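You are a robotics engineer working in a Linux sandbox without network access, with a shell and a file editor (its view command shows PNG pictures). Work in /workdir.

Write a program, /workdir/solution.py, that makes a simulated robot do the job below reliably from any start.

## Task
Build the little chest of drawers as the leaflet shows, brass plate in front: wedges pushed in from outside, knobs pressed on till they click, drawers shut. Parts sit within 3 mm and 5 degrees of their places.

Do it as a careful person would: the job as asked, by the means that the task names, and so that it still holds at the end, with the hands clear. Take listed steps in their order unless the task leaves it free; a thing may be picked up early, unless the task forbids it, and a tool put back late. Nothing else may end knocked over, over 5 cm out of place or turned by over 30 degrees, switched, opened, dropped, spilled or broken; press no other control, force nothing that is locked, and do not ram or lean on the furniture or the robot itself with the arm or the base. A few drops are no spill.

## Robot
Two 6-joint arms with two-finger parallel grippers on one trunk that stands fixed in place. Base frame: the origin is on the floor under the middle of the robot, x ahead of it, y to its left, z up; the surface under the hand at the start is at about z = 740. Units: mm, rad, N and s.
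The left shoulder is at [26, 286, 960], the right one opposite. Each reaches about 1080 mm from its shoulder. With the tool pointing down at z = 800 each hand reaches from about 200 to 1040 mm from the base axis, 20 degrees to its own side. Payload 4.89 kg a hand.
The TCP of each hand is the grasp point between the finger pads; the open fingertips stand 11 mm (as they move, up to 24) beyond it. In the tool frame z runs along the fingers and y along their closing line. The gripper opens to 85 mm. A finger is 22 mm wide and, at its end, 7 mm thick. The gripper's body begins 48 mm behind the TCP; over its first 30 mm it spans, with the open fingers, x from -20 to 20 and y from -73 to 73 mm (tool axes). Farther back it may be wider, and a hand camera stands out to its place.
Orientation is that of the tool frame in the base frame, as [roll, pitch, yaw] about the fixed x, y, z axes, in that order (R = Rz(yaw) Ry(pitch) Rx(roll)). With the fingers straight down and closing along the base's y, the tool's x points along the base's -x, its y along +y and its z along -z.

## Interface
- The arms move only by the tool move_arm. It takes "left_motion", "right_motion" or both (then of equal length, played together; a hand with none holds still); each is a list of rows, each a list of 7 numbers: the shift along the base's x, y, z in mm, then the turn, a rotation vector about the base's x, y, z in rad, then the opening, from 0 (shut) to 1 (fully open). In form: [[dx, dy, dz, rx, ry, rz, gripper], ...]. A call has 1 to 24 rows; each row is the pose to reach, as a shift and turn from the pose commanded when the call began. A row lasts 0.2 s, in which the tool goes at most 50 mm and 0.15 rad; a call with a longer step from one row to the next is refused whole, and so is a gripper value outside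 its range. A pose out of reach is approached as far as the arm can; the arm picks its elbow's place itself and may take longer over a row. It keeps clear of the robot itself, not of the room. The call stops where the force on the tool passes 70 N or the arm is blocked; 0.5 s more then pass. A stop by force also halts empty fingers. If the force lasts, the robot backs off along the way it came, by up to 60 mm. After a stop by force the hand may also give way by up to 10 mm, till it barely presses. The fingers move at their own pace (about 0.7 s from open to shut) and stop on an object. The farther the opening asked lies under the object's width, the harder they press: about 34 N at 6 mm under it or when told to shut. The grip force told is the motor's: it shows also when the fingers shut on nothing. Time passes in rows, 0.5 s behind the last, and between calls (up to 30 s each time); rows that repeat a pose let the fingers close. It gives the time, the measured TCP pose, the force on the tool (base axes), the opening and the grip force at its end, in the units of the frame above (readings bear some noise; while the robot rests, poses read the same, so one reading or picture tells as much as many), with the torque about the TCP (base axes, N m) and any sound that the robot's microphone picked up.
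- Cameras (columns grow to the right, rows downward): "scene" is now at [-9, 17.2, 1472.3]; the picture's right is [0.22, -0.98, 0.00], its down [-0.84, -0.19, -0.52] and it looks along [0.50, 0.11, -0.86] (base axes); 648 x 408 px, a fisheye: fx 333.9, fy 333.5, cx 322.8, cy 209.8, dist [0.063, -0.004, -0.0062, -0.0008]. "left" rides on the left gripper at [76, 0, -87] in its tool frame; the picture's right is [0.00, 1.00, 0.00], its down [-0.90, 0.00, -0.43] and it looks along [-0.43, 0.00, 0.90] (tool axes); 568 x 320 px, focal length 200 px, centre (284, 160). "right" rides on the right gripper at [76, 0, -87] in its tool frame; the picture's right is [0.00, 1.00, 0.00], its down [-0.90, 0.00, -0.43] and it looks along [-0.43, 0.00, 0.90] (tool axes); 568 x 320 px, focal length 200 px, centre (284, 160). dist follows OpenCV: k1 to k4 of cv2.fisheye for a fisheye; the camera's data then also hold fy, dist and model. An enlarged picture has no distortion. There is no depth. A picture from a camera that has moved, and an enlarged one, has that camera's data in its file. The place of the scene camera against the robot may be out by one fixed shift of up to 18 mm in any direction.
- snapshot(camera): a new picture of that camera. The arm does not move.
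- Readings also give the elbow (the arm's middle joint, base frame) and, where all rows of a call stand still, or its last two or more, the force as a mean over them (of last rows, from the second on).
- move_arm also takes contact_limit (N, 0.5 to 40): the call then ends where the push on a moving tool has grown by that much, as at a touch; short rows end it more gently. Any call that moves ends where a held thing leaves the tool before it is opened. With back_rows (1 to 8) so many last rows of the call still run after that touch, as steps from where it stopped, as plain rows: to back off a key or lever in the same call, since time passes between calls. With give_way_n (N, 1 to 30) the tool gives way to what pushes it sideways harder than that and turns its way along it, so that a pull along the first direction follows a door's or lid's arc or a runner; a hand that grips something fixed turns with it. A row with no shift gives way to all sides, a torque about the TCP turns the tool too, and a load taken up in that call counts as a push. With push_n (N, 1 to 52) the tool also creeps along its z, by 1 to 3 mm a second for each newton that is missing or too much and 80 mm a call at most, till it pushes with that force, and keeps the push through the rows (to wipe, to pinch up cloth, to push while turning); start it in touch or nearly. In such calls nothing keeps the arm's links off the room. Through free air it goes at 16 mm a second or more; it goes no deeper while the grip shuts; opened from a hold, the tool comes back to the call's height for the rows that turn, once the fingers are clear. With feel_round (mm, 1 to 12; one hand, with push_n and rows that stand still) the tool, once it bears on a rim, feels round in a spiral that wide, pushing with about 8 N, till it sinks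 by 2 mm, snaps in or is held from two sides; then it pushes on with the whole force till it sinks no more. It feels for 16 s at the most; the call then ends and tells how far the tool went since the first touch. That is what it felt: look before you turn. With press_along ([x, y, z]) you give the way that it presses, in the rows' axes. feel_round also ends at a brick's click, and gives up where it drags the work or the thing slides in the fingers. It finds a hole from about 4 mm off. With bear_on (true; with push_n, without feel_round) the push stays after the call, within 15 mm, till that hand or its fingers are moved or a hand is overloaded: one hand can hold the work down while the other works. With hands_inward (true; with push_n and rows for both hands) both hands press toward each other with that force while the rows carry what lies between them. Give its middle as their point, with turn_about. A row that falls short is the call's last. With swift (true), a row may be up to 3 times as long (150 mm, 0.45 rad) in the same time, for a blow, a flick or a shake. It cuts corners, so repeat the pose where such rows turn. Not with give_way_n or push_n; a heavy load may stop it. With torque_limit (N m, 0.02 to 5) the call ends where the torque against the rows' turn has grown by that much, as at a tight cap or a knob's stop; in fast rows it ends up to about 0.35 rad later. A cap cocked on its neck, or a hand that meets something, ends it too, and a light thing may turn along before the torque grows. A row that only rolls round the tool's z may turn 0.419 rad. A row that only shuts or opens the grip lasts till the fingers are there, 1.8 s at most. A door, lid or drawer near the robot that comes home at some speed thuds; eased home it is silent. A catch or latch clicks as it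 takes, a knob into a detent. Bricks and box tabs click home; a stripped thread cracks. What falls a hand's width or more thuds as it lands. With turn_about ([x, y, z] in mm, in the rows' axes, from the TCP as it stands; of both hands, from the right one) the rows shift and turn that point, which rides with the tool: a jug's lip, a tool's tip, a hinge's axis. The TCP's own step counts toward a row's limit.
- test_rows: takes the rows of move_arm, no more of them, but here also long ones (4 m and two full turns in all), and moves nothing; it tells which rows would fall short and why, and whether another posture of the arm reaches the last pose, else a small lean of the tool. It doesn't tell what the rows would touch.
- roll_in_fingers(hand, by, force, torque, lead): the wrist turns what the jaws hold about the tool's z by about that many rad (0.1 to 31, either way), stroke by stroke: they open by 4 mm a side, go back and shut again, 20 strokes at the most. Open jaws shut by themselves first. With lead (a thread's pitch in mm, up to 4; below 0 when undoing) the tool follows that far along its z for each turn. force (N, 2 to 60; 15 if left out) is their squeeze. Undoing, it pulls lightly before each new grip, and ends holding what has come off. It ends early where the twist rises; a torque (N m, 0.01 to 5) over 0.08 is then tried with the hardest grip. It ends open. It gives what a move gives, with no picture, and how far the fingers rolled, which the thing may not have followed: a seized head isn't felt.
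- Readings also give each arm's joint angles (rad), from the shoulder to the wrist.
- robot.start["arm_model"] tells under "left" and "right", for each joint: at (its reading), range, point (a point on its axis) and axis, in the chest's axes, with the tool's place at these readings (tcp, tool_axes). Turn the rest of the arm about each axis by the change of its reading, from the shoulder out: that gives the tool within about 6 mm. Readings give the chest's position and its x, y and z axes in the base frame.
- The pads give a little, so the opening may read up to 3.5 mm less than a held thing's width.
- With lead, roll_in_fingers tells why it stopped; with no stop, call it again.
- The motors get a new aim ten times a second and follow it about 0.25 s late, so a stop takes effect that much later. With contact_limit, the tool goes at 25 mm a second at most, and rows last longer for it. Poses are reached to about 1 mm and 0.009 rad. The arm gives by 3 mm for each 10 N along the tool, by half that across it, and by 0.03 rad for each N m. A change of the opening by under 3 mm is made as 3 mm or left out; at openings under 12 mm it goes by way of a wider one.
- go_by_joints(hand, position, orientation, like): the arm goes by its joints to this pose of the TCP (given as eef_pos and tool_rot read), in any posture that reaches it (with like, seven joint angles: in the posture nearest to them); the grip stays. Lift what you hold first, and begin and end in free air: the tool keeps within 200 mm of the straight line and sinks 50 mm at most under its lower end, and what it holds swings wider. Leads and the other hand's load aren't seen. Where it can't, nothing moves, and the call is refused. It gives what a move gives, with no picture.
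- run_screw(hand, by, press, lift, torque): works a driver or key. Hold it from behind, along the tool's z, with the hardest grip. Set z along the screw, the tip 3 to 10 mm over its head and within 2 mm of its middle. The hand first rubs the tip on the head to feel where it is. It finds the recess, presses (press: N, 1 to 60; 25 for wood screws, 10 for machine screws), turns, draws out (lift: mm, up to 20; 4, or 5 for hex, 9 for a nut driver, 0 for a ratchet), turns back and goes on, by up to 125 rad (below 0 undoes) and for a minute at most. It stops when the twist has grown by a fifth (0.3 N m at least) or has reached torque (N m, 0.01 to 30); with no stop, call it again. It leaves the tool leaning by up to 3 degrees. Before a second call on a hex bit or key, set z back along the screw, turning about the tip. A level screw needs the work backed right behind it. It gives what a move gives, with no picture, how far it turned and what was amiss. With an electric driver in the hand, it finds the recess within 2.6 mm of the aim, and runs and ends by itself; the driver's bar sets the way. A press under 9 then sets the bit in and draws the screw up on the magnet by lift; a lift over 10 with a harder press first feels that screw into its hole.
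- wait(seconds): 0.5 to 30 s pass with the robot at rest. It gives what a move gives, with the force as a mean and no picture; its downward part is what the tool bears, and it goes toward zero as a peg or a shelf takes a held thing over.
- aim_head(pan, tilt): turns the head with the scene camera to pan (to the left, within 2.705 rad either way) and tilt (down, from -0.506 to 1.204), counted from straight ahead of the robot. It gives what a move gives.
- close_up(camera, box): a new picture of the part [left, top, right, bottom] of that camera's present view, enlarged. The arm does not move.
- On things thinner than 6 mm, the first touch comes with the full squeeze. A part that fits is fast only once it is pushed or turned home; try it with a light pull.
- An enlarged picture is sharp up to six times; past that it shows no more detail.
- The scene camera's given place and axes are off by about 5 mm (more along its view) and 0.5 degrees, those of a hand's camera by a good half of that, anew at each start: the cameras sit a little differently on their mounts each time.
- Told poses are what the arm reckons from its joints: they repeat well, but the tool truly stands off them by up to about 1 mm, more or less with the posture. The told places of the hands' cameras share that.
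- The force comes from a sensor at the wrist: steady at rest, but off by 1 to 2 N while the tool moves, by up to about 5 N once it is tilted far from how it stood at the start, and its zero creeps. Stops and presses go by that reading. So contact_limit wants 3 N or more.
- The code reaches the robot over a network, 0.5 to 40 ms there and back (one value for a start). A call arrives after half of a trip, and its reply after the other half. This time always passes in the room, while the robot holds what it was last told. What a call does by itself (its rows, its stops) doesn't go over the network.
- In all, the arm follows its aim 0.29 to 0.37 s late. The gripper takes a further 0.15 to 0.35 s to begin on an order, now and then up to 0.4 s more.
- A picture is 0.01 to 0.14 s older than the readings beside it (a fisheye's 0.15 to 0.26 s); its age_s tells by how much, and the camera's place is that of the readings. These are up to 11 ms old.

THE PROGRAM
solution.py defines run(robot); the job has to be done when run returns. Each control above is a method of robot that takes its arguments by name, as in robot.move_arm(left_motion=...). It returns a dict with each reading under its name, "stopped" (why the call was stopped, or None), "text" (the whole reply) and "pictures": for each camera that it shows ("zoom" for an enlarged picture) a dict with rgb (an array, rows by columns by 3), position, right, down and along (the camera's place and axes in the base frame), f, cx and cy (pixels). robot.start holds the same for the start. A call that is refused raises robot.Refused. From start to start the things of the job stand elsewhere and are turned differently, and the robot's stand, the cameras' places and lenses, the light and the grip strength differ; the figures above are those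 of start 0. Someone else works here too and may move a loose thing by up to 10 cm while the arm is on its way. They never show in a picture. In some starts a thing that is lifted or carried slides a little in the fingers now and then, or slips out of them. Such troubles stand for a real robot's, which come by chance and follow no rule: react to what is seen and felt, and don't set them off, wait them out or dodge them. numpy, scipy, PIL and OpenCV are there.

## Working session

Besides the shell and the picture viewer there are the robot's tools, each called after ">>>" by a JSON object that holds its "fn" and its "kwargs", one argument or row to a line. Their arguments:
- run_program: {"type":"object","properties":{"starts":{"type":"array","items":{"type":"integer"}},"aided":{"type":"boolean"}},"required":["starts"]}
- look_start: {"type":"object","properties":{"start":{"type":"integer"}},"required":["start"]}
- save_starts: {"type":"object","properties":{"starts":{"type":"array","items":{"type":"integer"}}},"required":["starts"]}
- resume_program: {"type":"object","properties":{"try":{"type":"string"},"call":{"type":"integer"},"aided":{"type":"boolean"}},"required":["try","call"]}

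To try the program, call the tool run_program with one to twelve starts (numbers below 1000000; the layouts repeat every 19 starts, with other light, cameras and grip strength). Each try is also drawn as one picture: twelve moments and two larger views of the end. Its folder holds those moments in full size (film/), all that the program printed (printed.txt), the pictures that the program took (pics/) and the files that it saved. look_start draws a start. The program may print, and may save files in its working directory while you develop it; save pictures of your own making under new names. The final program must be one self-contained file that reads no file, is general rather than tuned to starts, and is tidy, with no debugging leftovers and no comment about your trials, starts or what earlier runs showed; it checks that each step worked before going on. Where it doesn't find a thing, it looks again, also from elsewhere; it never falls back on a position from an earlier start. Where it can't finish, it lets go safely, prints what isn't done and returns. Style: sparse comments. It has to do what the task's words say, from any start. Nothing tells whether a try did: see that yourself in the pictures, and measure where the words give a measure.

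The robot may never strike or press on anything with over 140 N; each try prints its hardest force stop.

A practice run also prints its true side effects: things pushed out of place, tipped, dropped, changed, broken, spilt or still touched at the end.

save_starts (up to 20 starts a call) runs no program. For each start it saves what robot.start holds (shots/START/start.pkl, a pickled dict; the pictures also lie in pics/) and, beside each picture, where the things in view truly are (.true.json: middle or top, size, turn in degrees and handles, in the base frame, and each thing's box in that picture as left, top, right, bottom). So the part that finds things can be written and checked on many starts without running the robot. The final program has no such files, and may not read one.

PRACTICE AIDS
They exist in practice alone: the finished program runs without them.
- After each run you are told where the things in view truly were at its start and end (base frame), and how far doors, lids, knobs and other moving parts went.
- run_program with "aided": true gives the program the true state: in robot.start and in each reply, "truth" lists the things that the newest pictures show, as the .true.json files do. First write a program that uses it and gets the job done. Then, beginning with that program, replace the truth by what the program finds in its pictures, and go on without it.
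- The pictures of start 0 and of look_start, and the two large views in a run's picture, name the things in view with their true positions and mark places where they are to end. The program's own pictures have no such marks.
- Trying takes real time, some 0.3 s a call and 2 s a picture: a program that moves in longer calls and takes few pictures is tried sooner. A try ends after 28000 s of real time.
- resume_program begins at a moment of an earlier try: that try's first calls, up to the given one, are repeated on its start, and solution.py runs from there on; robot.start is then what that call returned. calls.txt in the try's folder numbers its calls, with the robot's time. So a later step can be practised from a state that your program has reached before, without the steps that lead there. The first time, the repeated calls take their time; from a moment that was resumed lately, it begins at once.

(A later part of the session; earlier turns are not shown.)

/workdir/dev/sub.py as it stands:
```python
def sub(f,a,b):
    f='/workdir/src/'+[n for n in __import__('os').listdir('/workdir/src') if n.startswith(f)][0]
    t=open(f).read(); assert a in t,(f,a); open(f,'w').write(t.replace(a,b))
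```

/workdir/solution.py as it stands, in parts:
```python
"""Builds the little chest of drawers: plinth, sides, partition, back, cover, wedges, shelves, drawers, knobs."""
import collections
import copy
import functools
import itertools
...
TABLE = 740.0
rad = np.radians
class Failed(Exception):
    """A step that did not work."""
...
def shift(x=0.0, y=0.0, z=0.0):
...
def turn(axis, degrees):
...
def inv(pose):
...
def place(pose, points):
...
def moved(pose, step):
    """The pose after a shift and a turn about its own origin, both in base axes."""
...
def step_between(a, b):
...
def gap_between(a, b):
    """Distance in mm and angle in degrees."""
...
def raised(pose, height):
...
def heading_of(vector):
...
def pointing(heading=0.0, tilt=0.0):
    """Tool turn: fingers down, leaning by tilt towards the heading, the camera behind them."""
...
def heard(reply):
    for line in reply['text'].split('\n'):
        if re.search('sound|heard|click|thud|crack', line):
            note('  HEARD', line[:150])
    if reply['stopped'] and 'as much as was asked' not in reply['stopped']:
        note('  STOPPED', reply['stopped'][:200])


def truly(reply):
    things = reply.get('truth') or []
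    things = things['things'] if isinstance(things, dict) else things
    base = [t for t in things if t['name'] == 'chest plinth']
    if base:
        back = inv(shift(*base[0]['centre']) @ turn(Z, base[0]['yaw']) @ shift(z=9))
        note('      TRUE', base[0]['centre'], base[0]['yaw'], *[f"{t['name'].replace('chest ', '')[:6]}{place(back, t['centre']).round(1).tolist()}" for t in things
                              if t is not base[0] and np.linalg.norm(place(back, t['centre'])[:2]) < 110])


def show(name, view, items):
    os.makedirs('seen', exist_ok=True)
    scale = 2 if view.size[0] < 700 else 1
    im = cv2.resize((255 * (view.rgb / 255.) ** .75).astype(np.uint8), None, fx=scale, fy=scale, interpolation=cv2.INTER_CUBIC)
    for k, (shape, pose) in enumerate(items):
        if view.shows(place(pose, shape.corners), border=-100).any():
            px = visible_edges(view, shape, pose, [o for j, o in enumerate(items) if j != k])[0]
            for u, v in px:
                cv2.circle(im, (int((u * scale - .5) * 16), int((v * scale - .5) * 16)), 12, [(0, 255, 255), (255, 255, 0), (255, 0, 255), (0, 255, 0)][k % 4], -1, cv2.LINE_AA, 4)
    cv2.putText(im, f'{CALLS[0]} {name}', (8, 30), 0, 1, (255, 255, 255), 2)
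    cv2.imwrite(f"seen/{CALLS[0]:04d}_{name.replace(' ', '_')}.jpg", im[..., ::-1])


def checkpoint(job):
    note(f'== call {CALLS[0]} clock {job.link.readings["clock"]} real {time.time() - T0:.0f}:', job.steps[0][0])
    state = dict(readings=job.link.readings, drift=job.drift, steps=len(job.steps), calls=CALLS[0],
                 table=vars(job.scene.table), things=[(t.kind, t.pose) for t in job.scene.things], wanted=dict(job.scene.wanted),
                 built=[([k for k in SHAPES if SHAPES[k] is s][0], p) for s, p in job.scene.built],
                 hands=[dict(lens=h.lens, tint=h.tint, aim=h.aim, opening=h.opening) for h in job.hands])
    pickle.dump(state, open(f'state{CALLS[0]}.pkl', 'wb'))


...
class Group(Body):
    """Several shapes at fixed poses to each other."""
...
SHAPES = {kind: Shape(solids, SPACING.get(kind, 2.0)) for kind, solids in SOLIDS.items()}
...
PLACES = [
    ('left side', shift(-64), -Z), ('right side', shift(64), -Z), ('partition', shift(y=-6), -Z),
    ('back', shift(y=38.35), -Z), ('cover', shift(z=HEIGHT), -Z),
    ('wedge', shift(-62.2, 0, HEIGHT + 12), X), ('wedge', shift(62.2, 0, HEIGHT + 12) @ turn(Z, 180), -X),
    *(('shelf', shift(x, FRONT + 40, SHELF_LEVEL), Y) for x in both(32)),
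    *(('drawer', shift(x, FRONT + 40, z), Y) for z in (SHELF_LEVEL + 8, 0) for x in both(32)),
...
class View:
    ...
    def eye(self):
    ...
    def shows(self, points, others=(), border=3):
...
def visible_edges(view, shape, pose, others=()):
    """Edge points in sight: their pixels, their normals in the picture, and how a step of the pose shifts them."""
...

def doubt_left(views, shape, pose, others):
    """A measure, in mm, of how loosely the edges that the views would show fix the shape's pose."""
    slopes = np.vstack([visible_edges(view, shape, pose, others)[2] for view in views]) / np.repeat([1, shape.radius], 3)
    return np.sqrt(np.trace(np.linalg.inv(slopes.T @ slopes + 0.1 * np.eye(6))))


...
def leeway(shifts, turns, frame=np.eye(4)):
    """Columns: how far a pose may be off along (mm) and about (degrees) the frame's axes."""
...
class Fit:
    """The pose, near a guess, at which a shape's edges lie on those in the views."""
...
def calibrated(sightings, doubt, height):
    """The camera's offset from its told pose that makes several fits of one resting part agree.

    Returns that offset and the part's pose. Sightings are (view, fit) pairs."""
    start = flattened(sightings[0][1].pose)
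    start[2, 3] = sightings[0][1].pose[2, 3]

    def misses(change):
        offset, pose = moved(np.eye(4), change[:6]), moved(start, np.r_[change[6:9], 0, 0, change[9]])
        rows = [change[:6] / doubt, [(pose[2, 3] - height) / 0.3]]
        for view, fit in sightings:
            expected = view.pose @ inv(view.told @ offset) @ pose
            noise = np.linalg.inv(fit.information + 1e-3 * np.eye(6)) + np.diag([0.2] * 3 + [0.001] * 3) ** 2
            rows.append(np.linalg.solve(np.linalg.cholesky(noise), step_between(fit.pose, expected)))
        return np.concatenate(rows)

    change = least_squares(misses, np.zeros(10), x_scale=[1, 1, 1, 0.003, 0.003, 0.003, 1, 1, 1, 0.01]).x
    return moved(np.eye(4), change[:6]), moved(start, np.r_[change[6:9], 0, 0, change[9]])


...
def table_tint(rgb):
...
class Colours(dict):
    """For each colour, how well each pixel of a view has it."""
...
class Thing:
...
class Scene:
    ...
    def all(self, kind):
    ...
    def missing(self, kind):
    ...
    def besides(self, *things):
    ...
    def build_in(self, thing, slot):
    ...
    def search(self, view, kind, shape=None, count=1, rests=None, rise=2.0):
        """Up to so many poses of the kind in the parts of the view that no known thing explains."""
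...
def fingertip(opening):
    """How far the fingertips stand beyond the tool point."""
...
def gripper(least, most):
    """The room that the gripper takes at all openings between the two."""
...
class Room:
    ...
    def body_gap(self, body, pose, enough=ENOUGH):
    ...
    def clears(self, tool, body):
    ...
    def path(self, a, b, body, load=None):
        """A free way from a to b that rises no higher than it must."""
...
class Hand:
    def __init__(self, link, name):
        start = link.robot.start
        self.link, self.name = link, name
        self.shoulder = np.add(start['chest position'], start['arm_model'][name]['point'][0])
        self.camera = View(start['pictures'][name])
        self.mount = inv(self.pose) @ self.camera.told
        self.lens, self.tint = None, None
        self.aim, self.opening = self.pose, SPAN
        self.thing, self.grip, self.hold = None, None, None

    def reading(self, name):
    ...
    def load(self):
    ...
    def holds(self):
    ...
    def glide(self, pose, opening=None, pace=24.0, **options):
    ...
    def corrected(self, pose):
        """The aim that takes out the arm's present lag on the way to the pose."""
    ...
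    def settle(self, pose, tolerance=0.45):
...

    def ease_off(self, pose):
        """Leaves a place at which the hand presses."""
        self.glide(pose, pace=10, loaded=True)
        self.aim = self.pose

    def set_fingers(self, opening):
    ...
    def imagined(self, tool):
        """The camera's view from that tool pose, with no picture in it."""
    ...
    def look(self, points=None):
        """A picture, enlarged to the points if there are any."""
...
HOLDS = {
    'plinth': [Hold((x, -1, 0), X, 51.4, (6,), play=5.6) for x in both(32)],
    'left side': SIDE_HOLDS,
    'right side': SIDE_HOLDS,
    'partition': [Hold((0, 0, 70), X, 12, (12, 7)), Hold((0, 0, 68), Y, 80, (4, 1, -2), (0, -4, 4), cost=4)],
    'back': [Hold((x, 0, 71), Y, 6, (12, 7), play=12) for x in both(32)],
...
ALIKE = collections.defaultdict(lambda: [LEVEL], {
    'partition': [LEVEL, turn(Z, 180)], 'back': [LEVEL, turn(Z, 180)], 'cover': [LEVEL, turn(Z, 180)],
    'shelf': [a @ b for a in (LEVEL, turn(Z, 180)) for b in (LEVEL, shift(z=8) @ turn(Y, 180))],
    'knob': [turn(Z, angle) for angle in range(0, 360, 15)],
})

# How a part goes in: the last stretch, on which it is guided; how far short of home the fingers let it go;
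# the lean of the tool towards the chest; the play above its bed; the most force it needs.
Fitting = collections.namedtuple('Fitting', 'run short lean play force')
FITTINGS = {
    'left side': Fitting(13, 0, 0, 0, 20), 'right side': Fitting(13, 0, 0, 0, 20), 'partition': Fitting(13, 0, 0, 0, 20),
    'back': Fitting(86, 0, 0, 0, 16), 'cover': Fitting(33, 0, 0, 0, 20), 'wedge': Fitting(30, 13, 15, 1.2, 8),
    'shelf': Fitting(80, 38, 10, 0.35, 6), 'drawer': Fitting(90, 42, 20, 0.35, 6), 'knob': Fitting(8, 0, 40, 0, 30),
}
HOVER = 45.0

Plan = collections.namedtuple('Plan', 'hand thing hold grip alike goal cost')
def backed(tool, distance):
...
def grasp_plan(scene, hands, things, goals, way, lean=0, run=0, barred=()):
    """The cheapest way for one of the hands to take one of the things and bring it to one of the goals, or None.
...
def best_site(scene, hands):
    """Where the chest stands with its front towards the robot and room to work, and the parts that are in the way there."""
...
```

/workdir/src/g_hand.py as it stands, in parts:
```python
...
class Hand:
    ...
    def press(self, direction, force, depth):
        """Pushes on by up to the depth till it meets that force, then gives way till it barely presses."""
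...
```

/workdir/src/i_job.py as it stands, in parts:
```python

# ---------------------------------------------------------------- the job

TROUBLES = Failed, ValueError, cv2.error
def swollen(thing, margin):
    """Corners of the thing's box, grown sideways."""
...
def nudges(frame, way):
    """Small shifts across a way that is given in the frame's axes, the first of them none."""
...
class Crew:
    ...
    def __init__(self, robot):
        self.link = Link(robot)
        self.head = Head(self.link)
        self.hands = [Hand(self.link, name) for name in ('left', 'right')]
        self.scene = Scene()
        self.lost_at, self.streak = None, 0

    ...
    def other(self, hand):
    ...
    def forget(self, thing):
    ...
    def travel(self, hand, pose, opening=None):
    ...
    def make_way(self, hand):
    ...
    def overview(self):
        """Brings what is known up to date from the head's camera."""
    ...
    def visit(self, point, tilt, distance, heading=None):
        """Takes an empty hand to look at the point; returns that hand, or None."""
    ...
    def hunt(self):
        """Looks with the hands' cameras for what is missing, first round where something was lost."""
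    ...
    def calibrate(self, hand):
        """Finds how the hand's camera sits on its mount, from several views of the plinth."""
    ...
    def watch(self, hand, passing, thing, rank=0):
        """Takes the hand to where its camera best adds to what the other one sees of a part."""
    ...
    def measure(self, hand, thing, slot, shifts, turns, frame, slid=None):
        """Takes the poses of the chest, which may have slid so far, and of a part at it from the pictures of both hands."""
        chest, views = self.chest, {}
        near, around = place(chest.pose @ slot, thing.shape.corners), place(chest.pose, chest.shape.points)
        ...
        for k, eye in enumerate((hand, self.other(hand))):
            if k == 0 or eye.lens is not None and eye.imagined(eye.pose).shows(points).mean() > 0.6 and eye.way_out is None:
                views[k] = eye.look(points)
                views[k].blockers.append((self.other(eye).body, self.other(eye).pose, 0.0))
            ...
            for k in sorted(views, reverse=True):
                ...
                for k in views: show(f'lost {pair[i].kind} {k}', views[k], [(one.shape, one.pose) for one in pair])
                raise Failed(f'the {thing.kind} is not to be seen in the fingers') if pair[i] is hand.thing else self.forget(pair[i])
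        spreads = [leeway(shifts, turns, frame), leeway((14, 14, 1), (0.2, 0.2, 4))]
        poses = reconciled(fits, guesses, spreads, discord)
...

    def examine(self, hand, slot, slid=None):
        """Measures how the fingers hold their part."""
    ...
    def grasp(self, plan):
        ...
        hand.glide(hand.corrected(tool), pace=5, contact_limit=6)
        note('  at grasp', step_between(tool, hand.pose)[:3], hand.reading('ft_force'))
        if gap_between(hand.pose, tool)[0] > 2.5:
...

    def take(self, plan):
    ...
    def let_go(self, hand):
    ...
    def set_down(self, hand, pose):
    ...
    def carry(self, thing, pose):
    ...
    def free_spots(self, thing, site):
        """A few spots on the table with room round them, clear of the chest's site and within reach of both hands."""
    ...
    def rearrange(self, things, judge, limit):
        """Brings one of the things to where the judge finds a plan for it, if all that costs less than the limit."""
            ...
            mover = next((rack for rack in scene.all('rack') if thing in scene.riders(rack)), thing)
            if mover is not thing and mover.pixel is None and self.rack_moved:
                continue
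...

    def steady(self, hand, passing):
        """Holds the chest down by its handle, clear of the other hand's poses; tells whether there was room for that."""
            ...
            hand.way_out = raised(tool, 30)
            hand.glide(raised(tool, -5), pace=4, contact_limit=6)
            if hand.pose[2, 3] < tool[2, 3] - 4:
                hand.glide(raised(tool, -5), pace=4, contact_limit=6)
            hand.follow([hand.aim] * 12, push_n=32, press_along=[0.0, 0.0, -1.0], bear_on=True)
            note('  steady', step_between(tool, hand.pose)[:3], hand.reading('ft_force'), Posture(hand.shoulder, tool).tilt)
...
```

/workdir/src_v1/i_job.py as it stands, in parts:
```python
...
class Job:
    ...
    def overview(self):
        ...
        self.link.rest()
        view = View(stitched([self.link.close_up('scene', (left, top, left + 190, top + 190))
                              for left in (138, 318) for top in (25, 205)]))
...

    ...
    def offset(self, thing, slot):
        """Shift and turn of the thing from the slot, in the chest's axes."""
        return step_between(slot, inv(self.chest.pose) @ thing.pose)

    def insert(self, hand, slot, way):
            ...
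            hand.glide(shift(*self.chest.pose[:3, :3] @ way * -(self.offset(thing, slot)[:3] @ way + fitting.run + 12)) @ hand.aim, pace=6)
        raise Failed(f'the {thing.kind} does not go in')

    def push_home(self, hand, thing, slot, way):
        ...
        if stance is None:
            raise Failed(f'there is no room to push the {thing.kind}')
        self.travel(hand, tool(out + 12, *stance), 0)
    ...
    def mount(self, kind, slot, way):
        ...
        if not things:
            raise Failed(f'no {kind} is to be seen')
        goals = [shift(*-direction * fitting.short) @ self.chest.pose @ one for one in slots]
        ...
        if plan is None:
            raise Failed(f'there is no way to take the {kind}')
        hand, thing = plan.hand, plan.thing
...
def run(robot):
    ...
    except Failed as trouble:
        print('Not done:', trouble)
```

```bash
cd /workdir; git mv 2>/dev/null; mv src/i_job.py src/i_crew.py; cat > src/j_job.py <<'EOF'


# ---------------------------------------------------------------- the job

class Job(Crew):
    def __init__(self, robot):
        super().__init__(robot)
        self.steps, self.sited, self.courier = list(PLACES), False, None

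    def site_plinth(self):
        """Stands the plinth where both hands can work at its front."""
        site, in_the_way = best_site(self.scene, self.hands)
        note('site at', site[:3, 3], heading_of(site[:3, 0]))
        for thing in in_the_way:
            self.carry(thing, shift(*(self.free_spots(thing, site)[0] - thing.middle)[:2]) @ thing.pose)
        self.carry(self.chest, site)
        self.sited = self.chest

    def offset(self, thing, slot):
        """Shift and turn of the thing from the slot, in the chest's axes."""
        return step_between(slot, inv(self.chest.pose) @ thing.pose)

    def shortfall(self, thing, slot, way):
        """How far the thing has yet to go along the way; endless if it is not in line with the slot."""
        offset = self.offset(thing, slot)
        in_line = np.linalg.norm(np.cross(offset[:3], way)) < 3 and np.linalg.norm(offset[3:]) < rad(5)
        return -offset[:3] @ way if in_line and offset[:3] @ way < 3 else np.inf

    def fetch(self, kind, slot, way):
        """Takes up a part so that it can go into the slot; returns the hand."""
        fitting, direction = FITTINGS[kind], self.chest.pose[:3, :3] @ way
        goals = [shift(*-direction * fitting.short) @ self.chest.pose @ slot @ alike for alike in ALIKE[kind]]

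        def judge(things):
            return grasp_plan(self.scene, self.hands, things, goals, direction, fitting.lean, fitting.run - fitting.short)

        if not self.scene.all(kind):
            raise Failed(f'no {kind} is to be seen')
        plan = judge(self.scene.all(kind))
        if plan is None or plan.cost > 5:
            self.rearrange(self.scene.all(kind), judge, plan.cost - 1 if plan else np.inf)
            plan = judge(self.scene.all(kind))
        if plan is None:
            raise Failed(f'there is no way to take the {kind}')
        change = ALIKE[kind][plan.goal]
        self.take(plan._replace(grip=change @ plan.grip, alike=plan.alike @ inv(change)))
        return plan.hand

    def insert(self, hand, slot, way):
        """Leads the held part into the chest as far as the fingers can, and lets it go."""
        thing, helper, fitting, level = hand.thing, self.other(hand), FITTINGS[hand.thing.kind], not way[2]

        def tool(short):
            return self.chest.pose @ shift(*(Z * fitting.play - way * short)) @ slot @ inv(hand.grip)

        self.make_way(hand)
        self.travel(hand, tool(fitting.run + 18))
        for attempt in range(4):
            passing = [tool(fitting.run + 18), tool(fitting.short), backed(tool(fitting.short), HOVER)]
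            if not attempt or level or attempt > 1:
                self.watch(helper, passing, thing, 3 * (attempt // 2 + self.streak))
            self.examine(hand, slot)
            room, direction = self.room(hand), self.chest.pose[:3, :3] @ way
            short = next((short for short in np.linspace(fitting.short, fitting.short * 1.3, 4)
                          if room.body_gap(hand.hold.body, tool(short), 1) > 0.5), None)
            if short is None:
                self.courier = None
                raise Failed(f'the {thing.kind} has shifted too far in the fingers')
            held = level and (attempt > 0 or thing.kind == 'knob') and self.steady(helper, passing)
            tries = nudges(self.chest.pose, way)[:1 + 4 * min(attempt + self.streak, 2) * (held or not level)]
            hand.way_out, clicks = tool(fitting.run + 18), self.link.clicks
            inside = max(fitting.inside, short) if level else fitting.inside
            entered = hand.feel_in(tool(fitting.run + 3), tool(inside), fitting.force, tries)
            note('  entered', attempt, entered, short, step_between(tool(inside), hand.pose)[:3] @ self.chest.pose[:3, :3], hand.reading('ft_force'))
            if entered and thing.kind == 'knob':
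                hand.press(direction, FIRM, 12)
            if entered and (not level or self.link.clicks > clicks):
                self.let_go(hand)
                return helper.withdraw()
            helper.withdraw()
            if entered:
                if held:
                    self.watch(helper, passing, thing)
                self.examine(hand, slot, direction * (fitting.run - inside))
                out = -self.offset(thing, slot)[:3] @ way
                note('  seen', self.offset(thing, slot) * [1, 1, 1, 57, 57, 57])
                if out < inside + 4:
                    hand.glide(shift(*direction * max(out - short, 0)) @ hand.aim, pace=4, contact_limit=fitting.force)
                    return self.let_go(hand)
            hand.withdraw()
        raise Failed(f'the {thing.kind} does not go in')

    def push_home(self, hand, thing, slot, way, force):
        """Pushes a part the rest of its way with the shut fingertips; returns the hand that did it."""
        face = place(slot, FACES[thing.kind]) + 14 * Z * (thing.kind == 'drawer' and slot[2, 3] < 1)
        out, direction = self.shortfall(thing, slot, way), self.chest.pose[:3, :3] @ way

        def tool(short, tilt, spin):
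            return self.chest.pose @ shift(*face - short * way) @ pointing(heading_of(way), tilt) @ shift(11, 0, -fingertip(0)) @ turn(Z, spin)

        for pusher, alone in ((hand, False), (hand, True), (self.other(hand), True)):
            if alone:
                self.make_way(pusher)
            room, helper = self.room(pusher, thing), self.other(pusher)
            for stance in itertools.product((10, 3, 18) if thing.kind == 'wedge' else (42, 35, 50, 28), (0, 180)):
                start, end = tool(out + 12, *stance), tool(-0.8, *stance)
                if not (room.clears(start, gripper(0, 0)) and room.clears(tool(3, *stance), gripper(0, 0))):
                    continue
                self.travel(pusher, start, 0)
                pusher.way_out = backed(shift(*-6 * direction) @ end, HOVER)
                if force and self.steady(helper, [start, end, pusher.way_out]):
                    pusher.glide(pusher.corrected(tool(3, *stance)), pace=4, contact_limit=8)
                    pusher.press(direction, force, 12)
                else:
                    pusher.glide(pusher.corrected(end), pace=4, contact_limit=8)
                note('  pushed', stance, step_between(end, pusher.pose)[:3] @ self.chest.pose[:3, :3], pusher.reading('ft_force'))
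                pusher.way_out, thing.pose = backed(shift(*-6 * direction) @ pusher.aim, HOVER), self.chest.pose @ slot
                pusher.withdraw()
                helper.withdraw()
                return pusher
        raise Failed(f'there is no room to push the {thing.kind}')

    def seat(self, hand, thing, slot, way, clicks):
        """Checks that a part is home; one that goes in sideways is pushed till it is."""
        kind = thing.kind
        for pushes in range(4):
            self.measure(hand, thing, slot, 1.5 + 5 * np.abs(way), (2, 2, 2), self.chest.pose)
            out = self.shortfall(thing, slot, way)
            note('  sits', self.offset(thing, slot) * [1, 1, 1, 57, 57, 57])
            pressed = pushes > 0 or kind not in ('wedge', 'knob') or self.link.clicks > clicks
            if pressed and out < (2.2 if pushes < 2 and not way[2] else 3):
                return
            if way[2] or out > FITTINGS[kind].run or pushes == 3:
                break
            firm = kind in ('wedge', 'knob') or pushes > 0 and out > 4
            hand = self.push_home(hand, thing, slot, way, firm * (FIRM + 6 * (pushes + (kind == 'knob'))))
        raise Failed(f'the {kind} does not sit in its place')

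    def lodged(self, kind, slot, way):
        """The part that is known to be in the slot, or on its way into it."""
        deep = 3 if way[2] else FITTINGS[kind].run - 2
        return next((thing for thing in self.scene.all(kind) if self.shortfall(thing, slot, way) < deep), None)

    def visit_slot(self, kind, slot, way):
        point = place(self.chest.pose @ slot, SHAPES[kind].middle)
        if way[2]:
            return self.visit(point, 25, 250, heading_of(self.chest.pose[:3, 1]) + (0, 40, -40)[self.streak % 3])
        direction = self.chest.pose[:3, :3] @ way
        return self.visit(point - 0.5 * FITTINGS[kind].run * direction, 35, 230, heading_of(direction) + (0, 25, -25)[self.streak % 3])

    def look_in_chest(self, kind, slot, way):
        """Looks for a missing part all along its way in."""
        hand, chest, scene = self.visit_slot(kind, slot, way), self.chest, self.scene
        if hand is None:
            return
        view, found = hand.look(swollen(chest, 40)), []
        fit = Fit([view], chest.shape, chest.pose, leeway((14, 14, 2), (0.3, 0.3, 4)), scene.besides(chest))
        if scene.sureness(view, chest, fit) > 0.45:
            chest.pose = fit.pose
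            for short in range(0, FITTINGS[kind].run + 1, 10):
                thing = Thing(kind, chest.pose @ shift(*-short * way) @ slot)
                fit = Fit([view], thing.shape, thing.pose, leeway(2 + 5 * np.abs(way), (3, 3, 3), chest.pose), scene.besides())
                found.append((scene.sureness(view, thing, fit) * (fit.count > 25), fit.pose))
            sureness, pose = max(found, key=lambda one: one[0])
            note('  in chest', kind, np.array([one[0] for one in found]))
            if sureness > 0.55:
                scene.things.append(Thing(kind, pose))
        show('in chest', view, scene.besides())

    def mount(self, kind, slot, way):
        thing, clicks = self.lodged(kind, slot, way), self.link.clicks
        if thing and not self.courier:
            hand = self.visit_slot(kind, slot, way)
            if hand is None:
                raise Failed(f'no hand can get a view of the {kind}')
            self.watch(self.other(hand), [], thing)
        else:
            hand = self.courier = self.courier or self.fetch(kind, slot, way)
            thing = hand.thing
            self.insert(hand, slot, way)
            self.courier = None
        self.seat(hand, thing, slot, way, clicks)
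        self.scene.build_in(thing, slot)

    def back_out(self, hand):
        if hand.thing and not hand.holds():
            self.scene.wanted[hand.thing.kind] += 1
            hand.thing, self.lost_at = None, place(hand.pose @ hand.grip, hand.thing.shape.middle)
        if self.courier is hand and not hand.thing:
            self.courier = None
        hand.withdraw()

    def put_back(self, hand):
        if hand.thing:
            hand.mishaps[hand.thing.kind] += 1
            self.set_down(hand, hand.source)

    def take_stock(self):
        """Finds out where everything is, at the start and after a setback."""
        for hand in self.hands:
            self.back_out(hand)
        self.overview()
        if self.scene.all('plinth'):
            for hand in self.hands:
                if hand.lens is None:
                    self.calibrate(hand)
            if self.sited and self.scene.missing(self.steps[0][0]) > 0:
                self.look_in_chest(*self.steps[0])
        self.hunt()
        if self.streak % 3 == 0:
            self.courier = None
        for hand in self.hands:
            if hand is not self.courier:
                self.put_back(hand)
        for hand in self.hands:
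            if hand.lens is None:
                self.calibrate(hand)
        if len(self.steps) == len(PLACES) and self.sited is not self.chest and not self.courier and not self.lodged(*self.steps[0]):
            self.site_plinth()

    def finish(self):
        """Leaves the hands empty and clear of everything."""
        for action, hand in itertools.product((self.back_out, self.put_back, self.lay_down, self.park), self.hands):
            with contextlib.suppress(*TROUBLES):
                action(hand)

    def lay_down(self, hand):
        if hand.thing:
            hand.glide(raised(hand.aim, TABLE - place(hand.pose @ hand.grip, hand.thing.shape.corners)[:, 2].min()), pace=5, contact_limit=6)
            self.let_go(hand)

    def build(self):
        setbacks = 0
        while self.steps and self.streak < 8 and setbacks < 25:
            try:
                if self.streak or not self.sited:
                    self.take_stock()
                checkpoint(self)
                self.mount(*self.steps[0])
                self.steps, self.streak = self.steps[1:], 0
            except TROUBLES as trouble:
                print('Setback:', trouble)
                trace(self, trouble)
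                self.streak, setbacks = self.streak + 1, setbacks + 1
        self.finish()
        print('Not done: ' + ', '.join(kind for kind, _, _ in self.steps) if self.steps else 'The chest is built.')


def run(robot):
    Job(robot).build()
EOF
python3 - <<'EOF'
import sys; sys.path.insert(0,'dev')
from sub import sub
sub('a_base','import collections\n','import collections\nimport contextlib\n')
sub('i_','# ---------------------------------------------------------------- the job','# ---------------------------------------------------------------- the crew')
sub('i_',"self.lost_at, self.streak = None, 0","self.lost_at, self.streak, self.rack_moved = None, 0, False")
sub('i_',"if mover is not thing and mover.pixel is None and self.rack_moved:","if mover is not thing and self.rack_moved:")
sub('i_',"""            hand.glide(raised(tool, -5), pace=4, contact_limit=6)
            if hand.pose[2, 3] < tool[2, 3] - 4:
                hand.glide(raised(tool, -5), pace=4, contact_limit=6)
""","""            hand.glide(raised(tool, -8), pace=4, contact_limit=6)
            if hand.pose[2, 3] < tool[2, 3] - 6:
                raise Failed('the fingers did not meet the handle')
""")
sub('i_',"""            if k == 0 or eye.lens is not None and eye.imagined(eye.pose).shows(points).mean() > 0.6 and eye.way_out is None:
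""","""            view = eye.imagined(eye.pose)
            if k == 0 or view.shows(points).mean() > 0.6 and np.linalg.norm(view.eye - thing.middle) < 400:
""")
sub('i_',"""                raise Failed(f'the {thing.kind} is not to be seen in the fingers') if pair[i] is hand.thing else self.forget(pair[i])
""","""                raise Failed(f'the {pair[i].kind} is not to be seen') if i or hand.thing else self.forget(thing)
""")
sub('d_','''def doubt_left(views, shape, pose, others):
    """A measure, in mm, of how loosely the edges that the views would show fix the shape's pose."""
    slopes = np.vstack([visible_edges(view, shape, pose, others)[2] for view in views]) / np.repeat([1, shape.radius], 3)
    return np.sqrt(np.trace(np.linalg.inv(slopes.T @ slopes + 0.1 * np.eye(6))))
''','''def edge_hold(view, shape, pose, others):
    """How firmly the edges that the view would show fix the shape's pose, as an information matrix."""
    slopes = visible_edges(view, shape, pose, others)[2] / np.repeat([1, shape.radius], 3)
    return slopes.T @ slopes + 0.1 * np.eye(6)
''')
sub('d_','''    Returns that offset and the part's pose. Sightings are (view, fit) pairs."""''','''    Returns that offset, the part's pose and the worst disagreement left. Sightings are (view, fit) pairs."""''')
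sub('d_','''    return moved(np.eye(4), change[:6]), moved(start, np.r_[change[6:9], 0, 0, change[9]])
''','''    return moved(np.eye(4), change[:6]), moved(start, np.r_[change[6:9], 0, 0, change[9]]), np.abs(misses(change)).max()
''')
sub('g_','''        self.thing, self.grip, self.hold = None, None, None
''','''        self.thing, self.grip, self.hold, self.source = None, None, None, None
''')
sub('g_','''    def ease_off(self, pose):
        """Leaves a place at which the hand presses."""
        self.glide(pose, pace=10, loaded=True)
        self.aim = self.pose
''','''    def withdraw(self):
        """Leaves a tight place, or one at which the hand presses."""
        if self.way_out is not None:
            pose, self.way_out = self.way_out, None
            self.glide(pose, pace=10, loaded=True)
            self.aim = self.aim if gap_between(self.aim, self.pose)[0] < 3 else self.pose

    def feel_in(self, start, end, force, nudges):
        """Goes from start to end, with one nudge after the other where it meets a rim; tells whether it got there."""
        for nudge in nudges:
            self.settle(nudge @ start)
            self.glide(self.corrected(nudge @ end), pace=3, contact_limit=force)
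            note('   feel', step_between(nudge @ end, self.pose)[:3], self.reading('ft_force'))
            if gap_between(self.pose, nudge @ end)[0] < 3.5:
                return True
        return False
''')
sub('h_','''# How a part goes in: the last stretch, on which it is guided; how far short of home the fingers let it go;
# the lean of the tool towards the chest; the play above its bed; the most force it needs.
Fitting = collections.namedtuple('Fitting', 'run short lean play force')
FITTINGS = {
    'left side': Fitting(13, 0, 0, 0, 20), 'right side': Fitting(13, 0, 0, 0, 20), 'partition': Fitting(13, 0, 0, 0, 20),
    'back': Fitting(86, 0, 0, 0, 16), 'cover': Fitting(33, 0, 0, 0, 20), 'wedge': Fitting(30, 13, 15, 1.2, 8),
    'shelf': Fitting(80, 38, 10, 0.35, 6), 'drawer': Fitting(90, 42, 20, 0.35, 6), 'knob': Fitting(8, 0, 40, 0, 12),
}
HOVER = 45.0
''','''# How a part goes in. How far short of home it meets the chest, is surely inside, and is let go;
# the lean of the tool towards the chest; the play above its bed; the force that tells of a rim.
Fitting = collections.namedtuple('Fitting', 'run inside short lean play force')
FITTINGS = {
    **dict.fromkeys(('left side', 'right side', 'partition'), Fitting(13, -1.5, 0, 0, 0, 16)),
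    'back': Fitting(86, -1.5, 0, 0, 0, 16), 'cover': Fitting(33, -1.5, 0, 0, 0, 20), 'wedge': Fitting(30, 13, 13, 15, 1.2, 6),
    'shelf': Fitting(80, 69, 38, 10, 0.35, 6), 'drawer': Fitting(90, 69, 42, 20, 0.35, 6), 'knob': Fitting(8, 1.5, 0, 40, 0, 5),
}
# Where the fingertips push a part home.
FACES = {'wedge': (-21.9, 0, 6.5), 'shelf': (0, -40, 4), 'drawer': (0, -40, 12), 'knob': (0, 0, 18)}
HOVER = 45.0
FIRM = 12.0
''')
EOF
cat > src/a_dev.py <<'EOF'


import pickle, time, os, sys, re, traceback
NOTES = True
RESUME = None
CALLS = [0]
np.set_printoptions(precision=2, suppress=True, linewidth=200)
T0 = time.time()


def note(*words):
    if NOTES:
        print(*[round(float(w), 2) if isinstance(w, (float, np.floating)) else w for w in words], flush=True)


def count_call():
    CALLS[0] += 1


def heard(reply):
    for line in reply['text'].split('\n'):
        if re.search('sound|heard|click|thud|crack', line):
            note('  HEARD', CALLS[0], line[:150])
    if reply['stopped'] and 'as much as was asked' not in reply['stopped']:
        note('  STOPPED', CALLS[0], reply['stopped'][:200])


def truly(reply, name):
    things = reply.get('truth') or []
    things = things['things'] if isinstance(things, dict) else things
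    base = [t for t in things if t['name'] == 'chest plinth']
    if base and name == 'close_up':
        back = inv(shift(*base[0]['centre']) @ turn(Z, base[0]['yaw']) @ shift(z=9))
        note('      TRUE', base[0]['centre'], base[0]['yaw'], *[f"{t['name'].replace('chest ', '')[:6]}{place(back, t['centre']).round(1).tolist()}" for t in things
                              if t is not base[0] and np.linalg.norm(place(back, t['centre'])[:2]) < 110])


def trace(job, trouble):
    where = ' < '.join(f'{f.name}:{f.lineno}' for f in reversed(traceback.extract_tb(trouble.__traceback__)[1:]))
    note('  AT call', CALLS[0], type(trouble).__name__, where)


def show(name, view, items):
    os.makedirs('seen', exist_ok=True)
    scale = 2 if view.size[0] < 700 else 1
    im = cv2.resize((255 * (view.rgb / 255.) ** .75).astype(np.uint8), None, fx=scale, fy=scale, interpolation=cv2.INTER_CUBIC)
    for k, (shape, pose) in enumerate(items):
        if view.shows(place(pose, shape.corners), border=-100).any():
            px = visible_edges(view, shape, pose, [o for j, o in enumerate(items) if j != k])[0]
            for u, v in px:
                cv2.circle(im, (int((u * scale - .5) * 16), int((v * scale - .5) * 16)), 12, [(0, 255, 255), (255, 255, 0), (255, 0, 255), (0, 255, 0)][k % 4], -1, cv2.LINE_AA, 4)
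    cv2.putText(im, f'{CALLS[0]} {name}', (8, 30), 0, 1, (255, 255, 255), 2)
    cv2.imwrite(f"seen/{CALLS[0]:04d}_{name.replace(' ', '_')}.jpg", im[..., ::-1], [1, 80])


class Saver(pickle.Pickler):
    def persistent_id(self, obj):
        if obj is self.robot:
            return 'robot',
        if isinstance(obj, Group):
            return 'chest',
        if isinstance(obj, Shape):
            return 'shape', [k for k in SHAPES if SHAPES[k] is obj][0]
        if isinstance(obj, Hold):
            return 'hold', *[(k, v.index(obj)) for k, v in HOLDS.items() if obj in v][0]
        if isinstance(obj, Colours):
            return 'none',
        if isinstance(obj, np.ndarray) and obj.dtype == np.float32 and obj.size > 1e5:
            return 'none',
        if isinstance(obj, type) and globals().get(obj.__name__) is obj:
            return 'class', obj.__name__


class Loader(pickle.Unpickler):
    def persistent_load(self, key):
        return {'robot': lambda: self.robot, 'chest': lambda: None, 'shape': lambda k: SHAPES[k], 'none': lambda: None,
                'hold': lambda k, i: HOLDS[k][i], 'class': lambda k: globals()[k]}[key[0]](*key[1:])


def checkpoint(job):
    note(f'== call {CALLS[0]} clock {job.link.readings["clock"]} real {time.time() - T0:.0f} cpu {time.process_time():.0f}:', job.steps[0][0])
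    with open(f'state{CALLS[0]}.pkl', 'wb') as file:
        saver = Saver(file)
        saver.robot = job.link.robot
        saver.dump((vars(job), CALLS[0]))


def load_job(path, robot=None):
    loader = Loader(open(path, 'rb'))
    loader.robot = robot
    job = Job.__new__(Job)
    state, CALLS[0] = loader.load()
    vars(job).update(state)
    job.steps = PLACES[len(PLACES) - len(job.steps):]
    if len(job.scene.built) > 1:
        job.scene.chest_shape = job.chest.shape = Group(job.scene.built)
    view = job.head.view
    view.colours = Colours(view, table_tint(view.rgb))
    return job
EOF
cat > dev/build.py <<'EOF'
import glob,sys,re
files=sorted(glob.glob('/workdir/src/*.py'))
final=sys.argv[1:]==['final']
text=''.join(open(f).read() for f in files if not (final and f.endswith('a_dev.py')))
if final:
    text=re.sub(r'^ *(for k in views: )?(note|show|heard|truly|count_call|checkpoint|trace)\(.*\n','',text,flags=re.M)
elif len(sys.argv)>1:
    text=text.replace('    Job(robot).build()',f"    load_job('/workdir/runs/{sys.argv[1]}/state{sys.argv[2]}.pkl', robot).build()")
open('/workdir/solution.py','w').write(text)
compile(text,'solution.py','exec')
EOF
python3 dev/build.py && python3 -m pyflakes solution.py 2>&1 | head; python3 -c "
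import pickle
d=pickle.load(open('shots/0/start.pkl','rb')); print(d.keys()); print(d['pictures']['left'].keys()); print(d['arm_model']['left']['point'][0], d['chest position'])"; ls shots; python3 - <<'EOF'
from PIL import Image; import glob
print([ (f[-20:],Image.open(f).size) for f in sorted(glob.glob('/workdir/runs/016_start13/pics/*.png'))[:8]])
EOF
```

```text
python3.13: No module named pyflakes
dict_keys(['stopped', 'text', 'clock', 'left_eef_pos', 'left_tool_rot', 'left_ft_force', 'left_wrist_torque', 'left_grip_width', 'left_finger_force', 'left_joint angles', 'left_elbow', 'right_eef_pos', 'right_tool_rot', 'right_ft_force', 'right_wrist_torque', 'right_grip_width', 'right_finger_force', 'right_joint angles', 'right_elbow', 'chest position', 'chest axes', 'head pan, tilt', 'pictures', 'arm_model'])
dict_keys(['position', 'right', 'down', 'along', 'f', 'cx', 'cy', 'age_s', 'rgb'])
[60.0, 420.0, 0.0] [-0.0, 0.1, 959.8]
0
1
10
11
12
13
14
15
16
17
18
2
3
4
5
6
7
8
9
[('13/pics/256_zoom.png', (568, 320)), ('13/pics/260_zoom.png', (568, 320)), ('13/pics/273_zoom.png', (568, 320)), ('13/pics/274_zoom.png', (568, 320)), ('13/pics/281_zoom.png', (568, 320)), ('13/pics/282_zoom.png', (568, 320)), ('13/pics/287_zoom.png', (568, 320)), ('13/pics/288_zoom.png', (568, 320))]
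```

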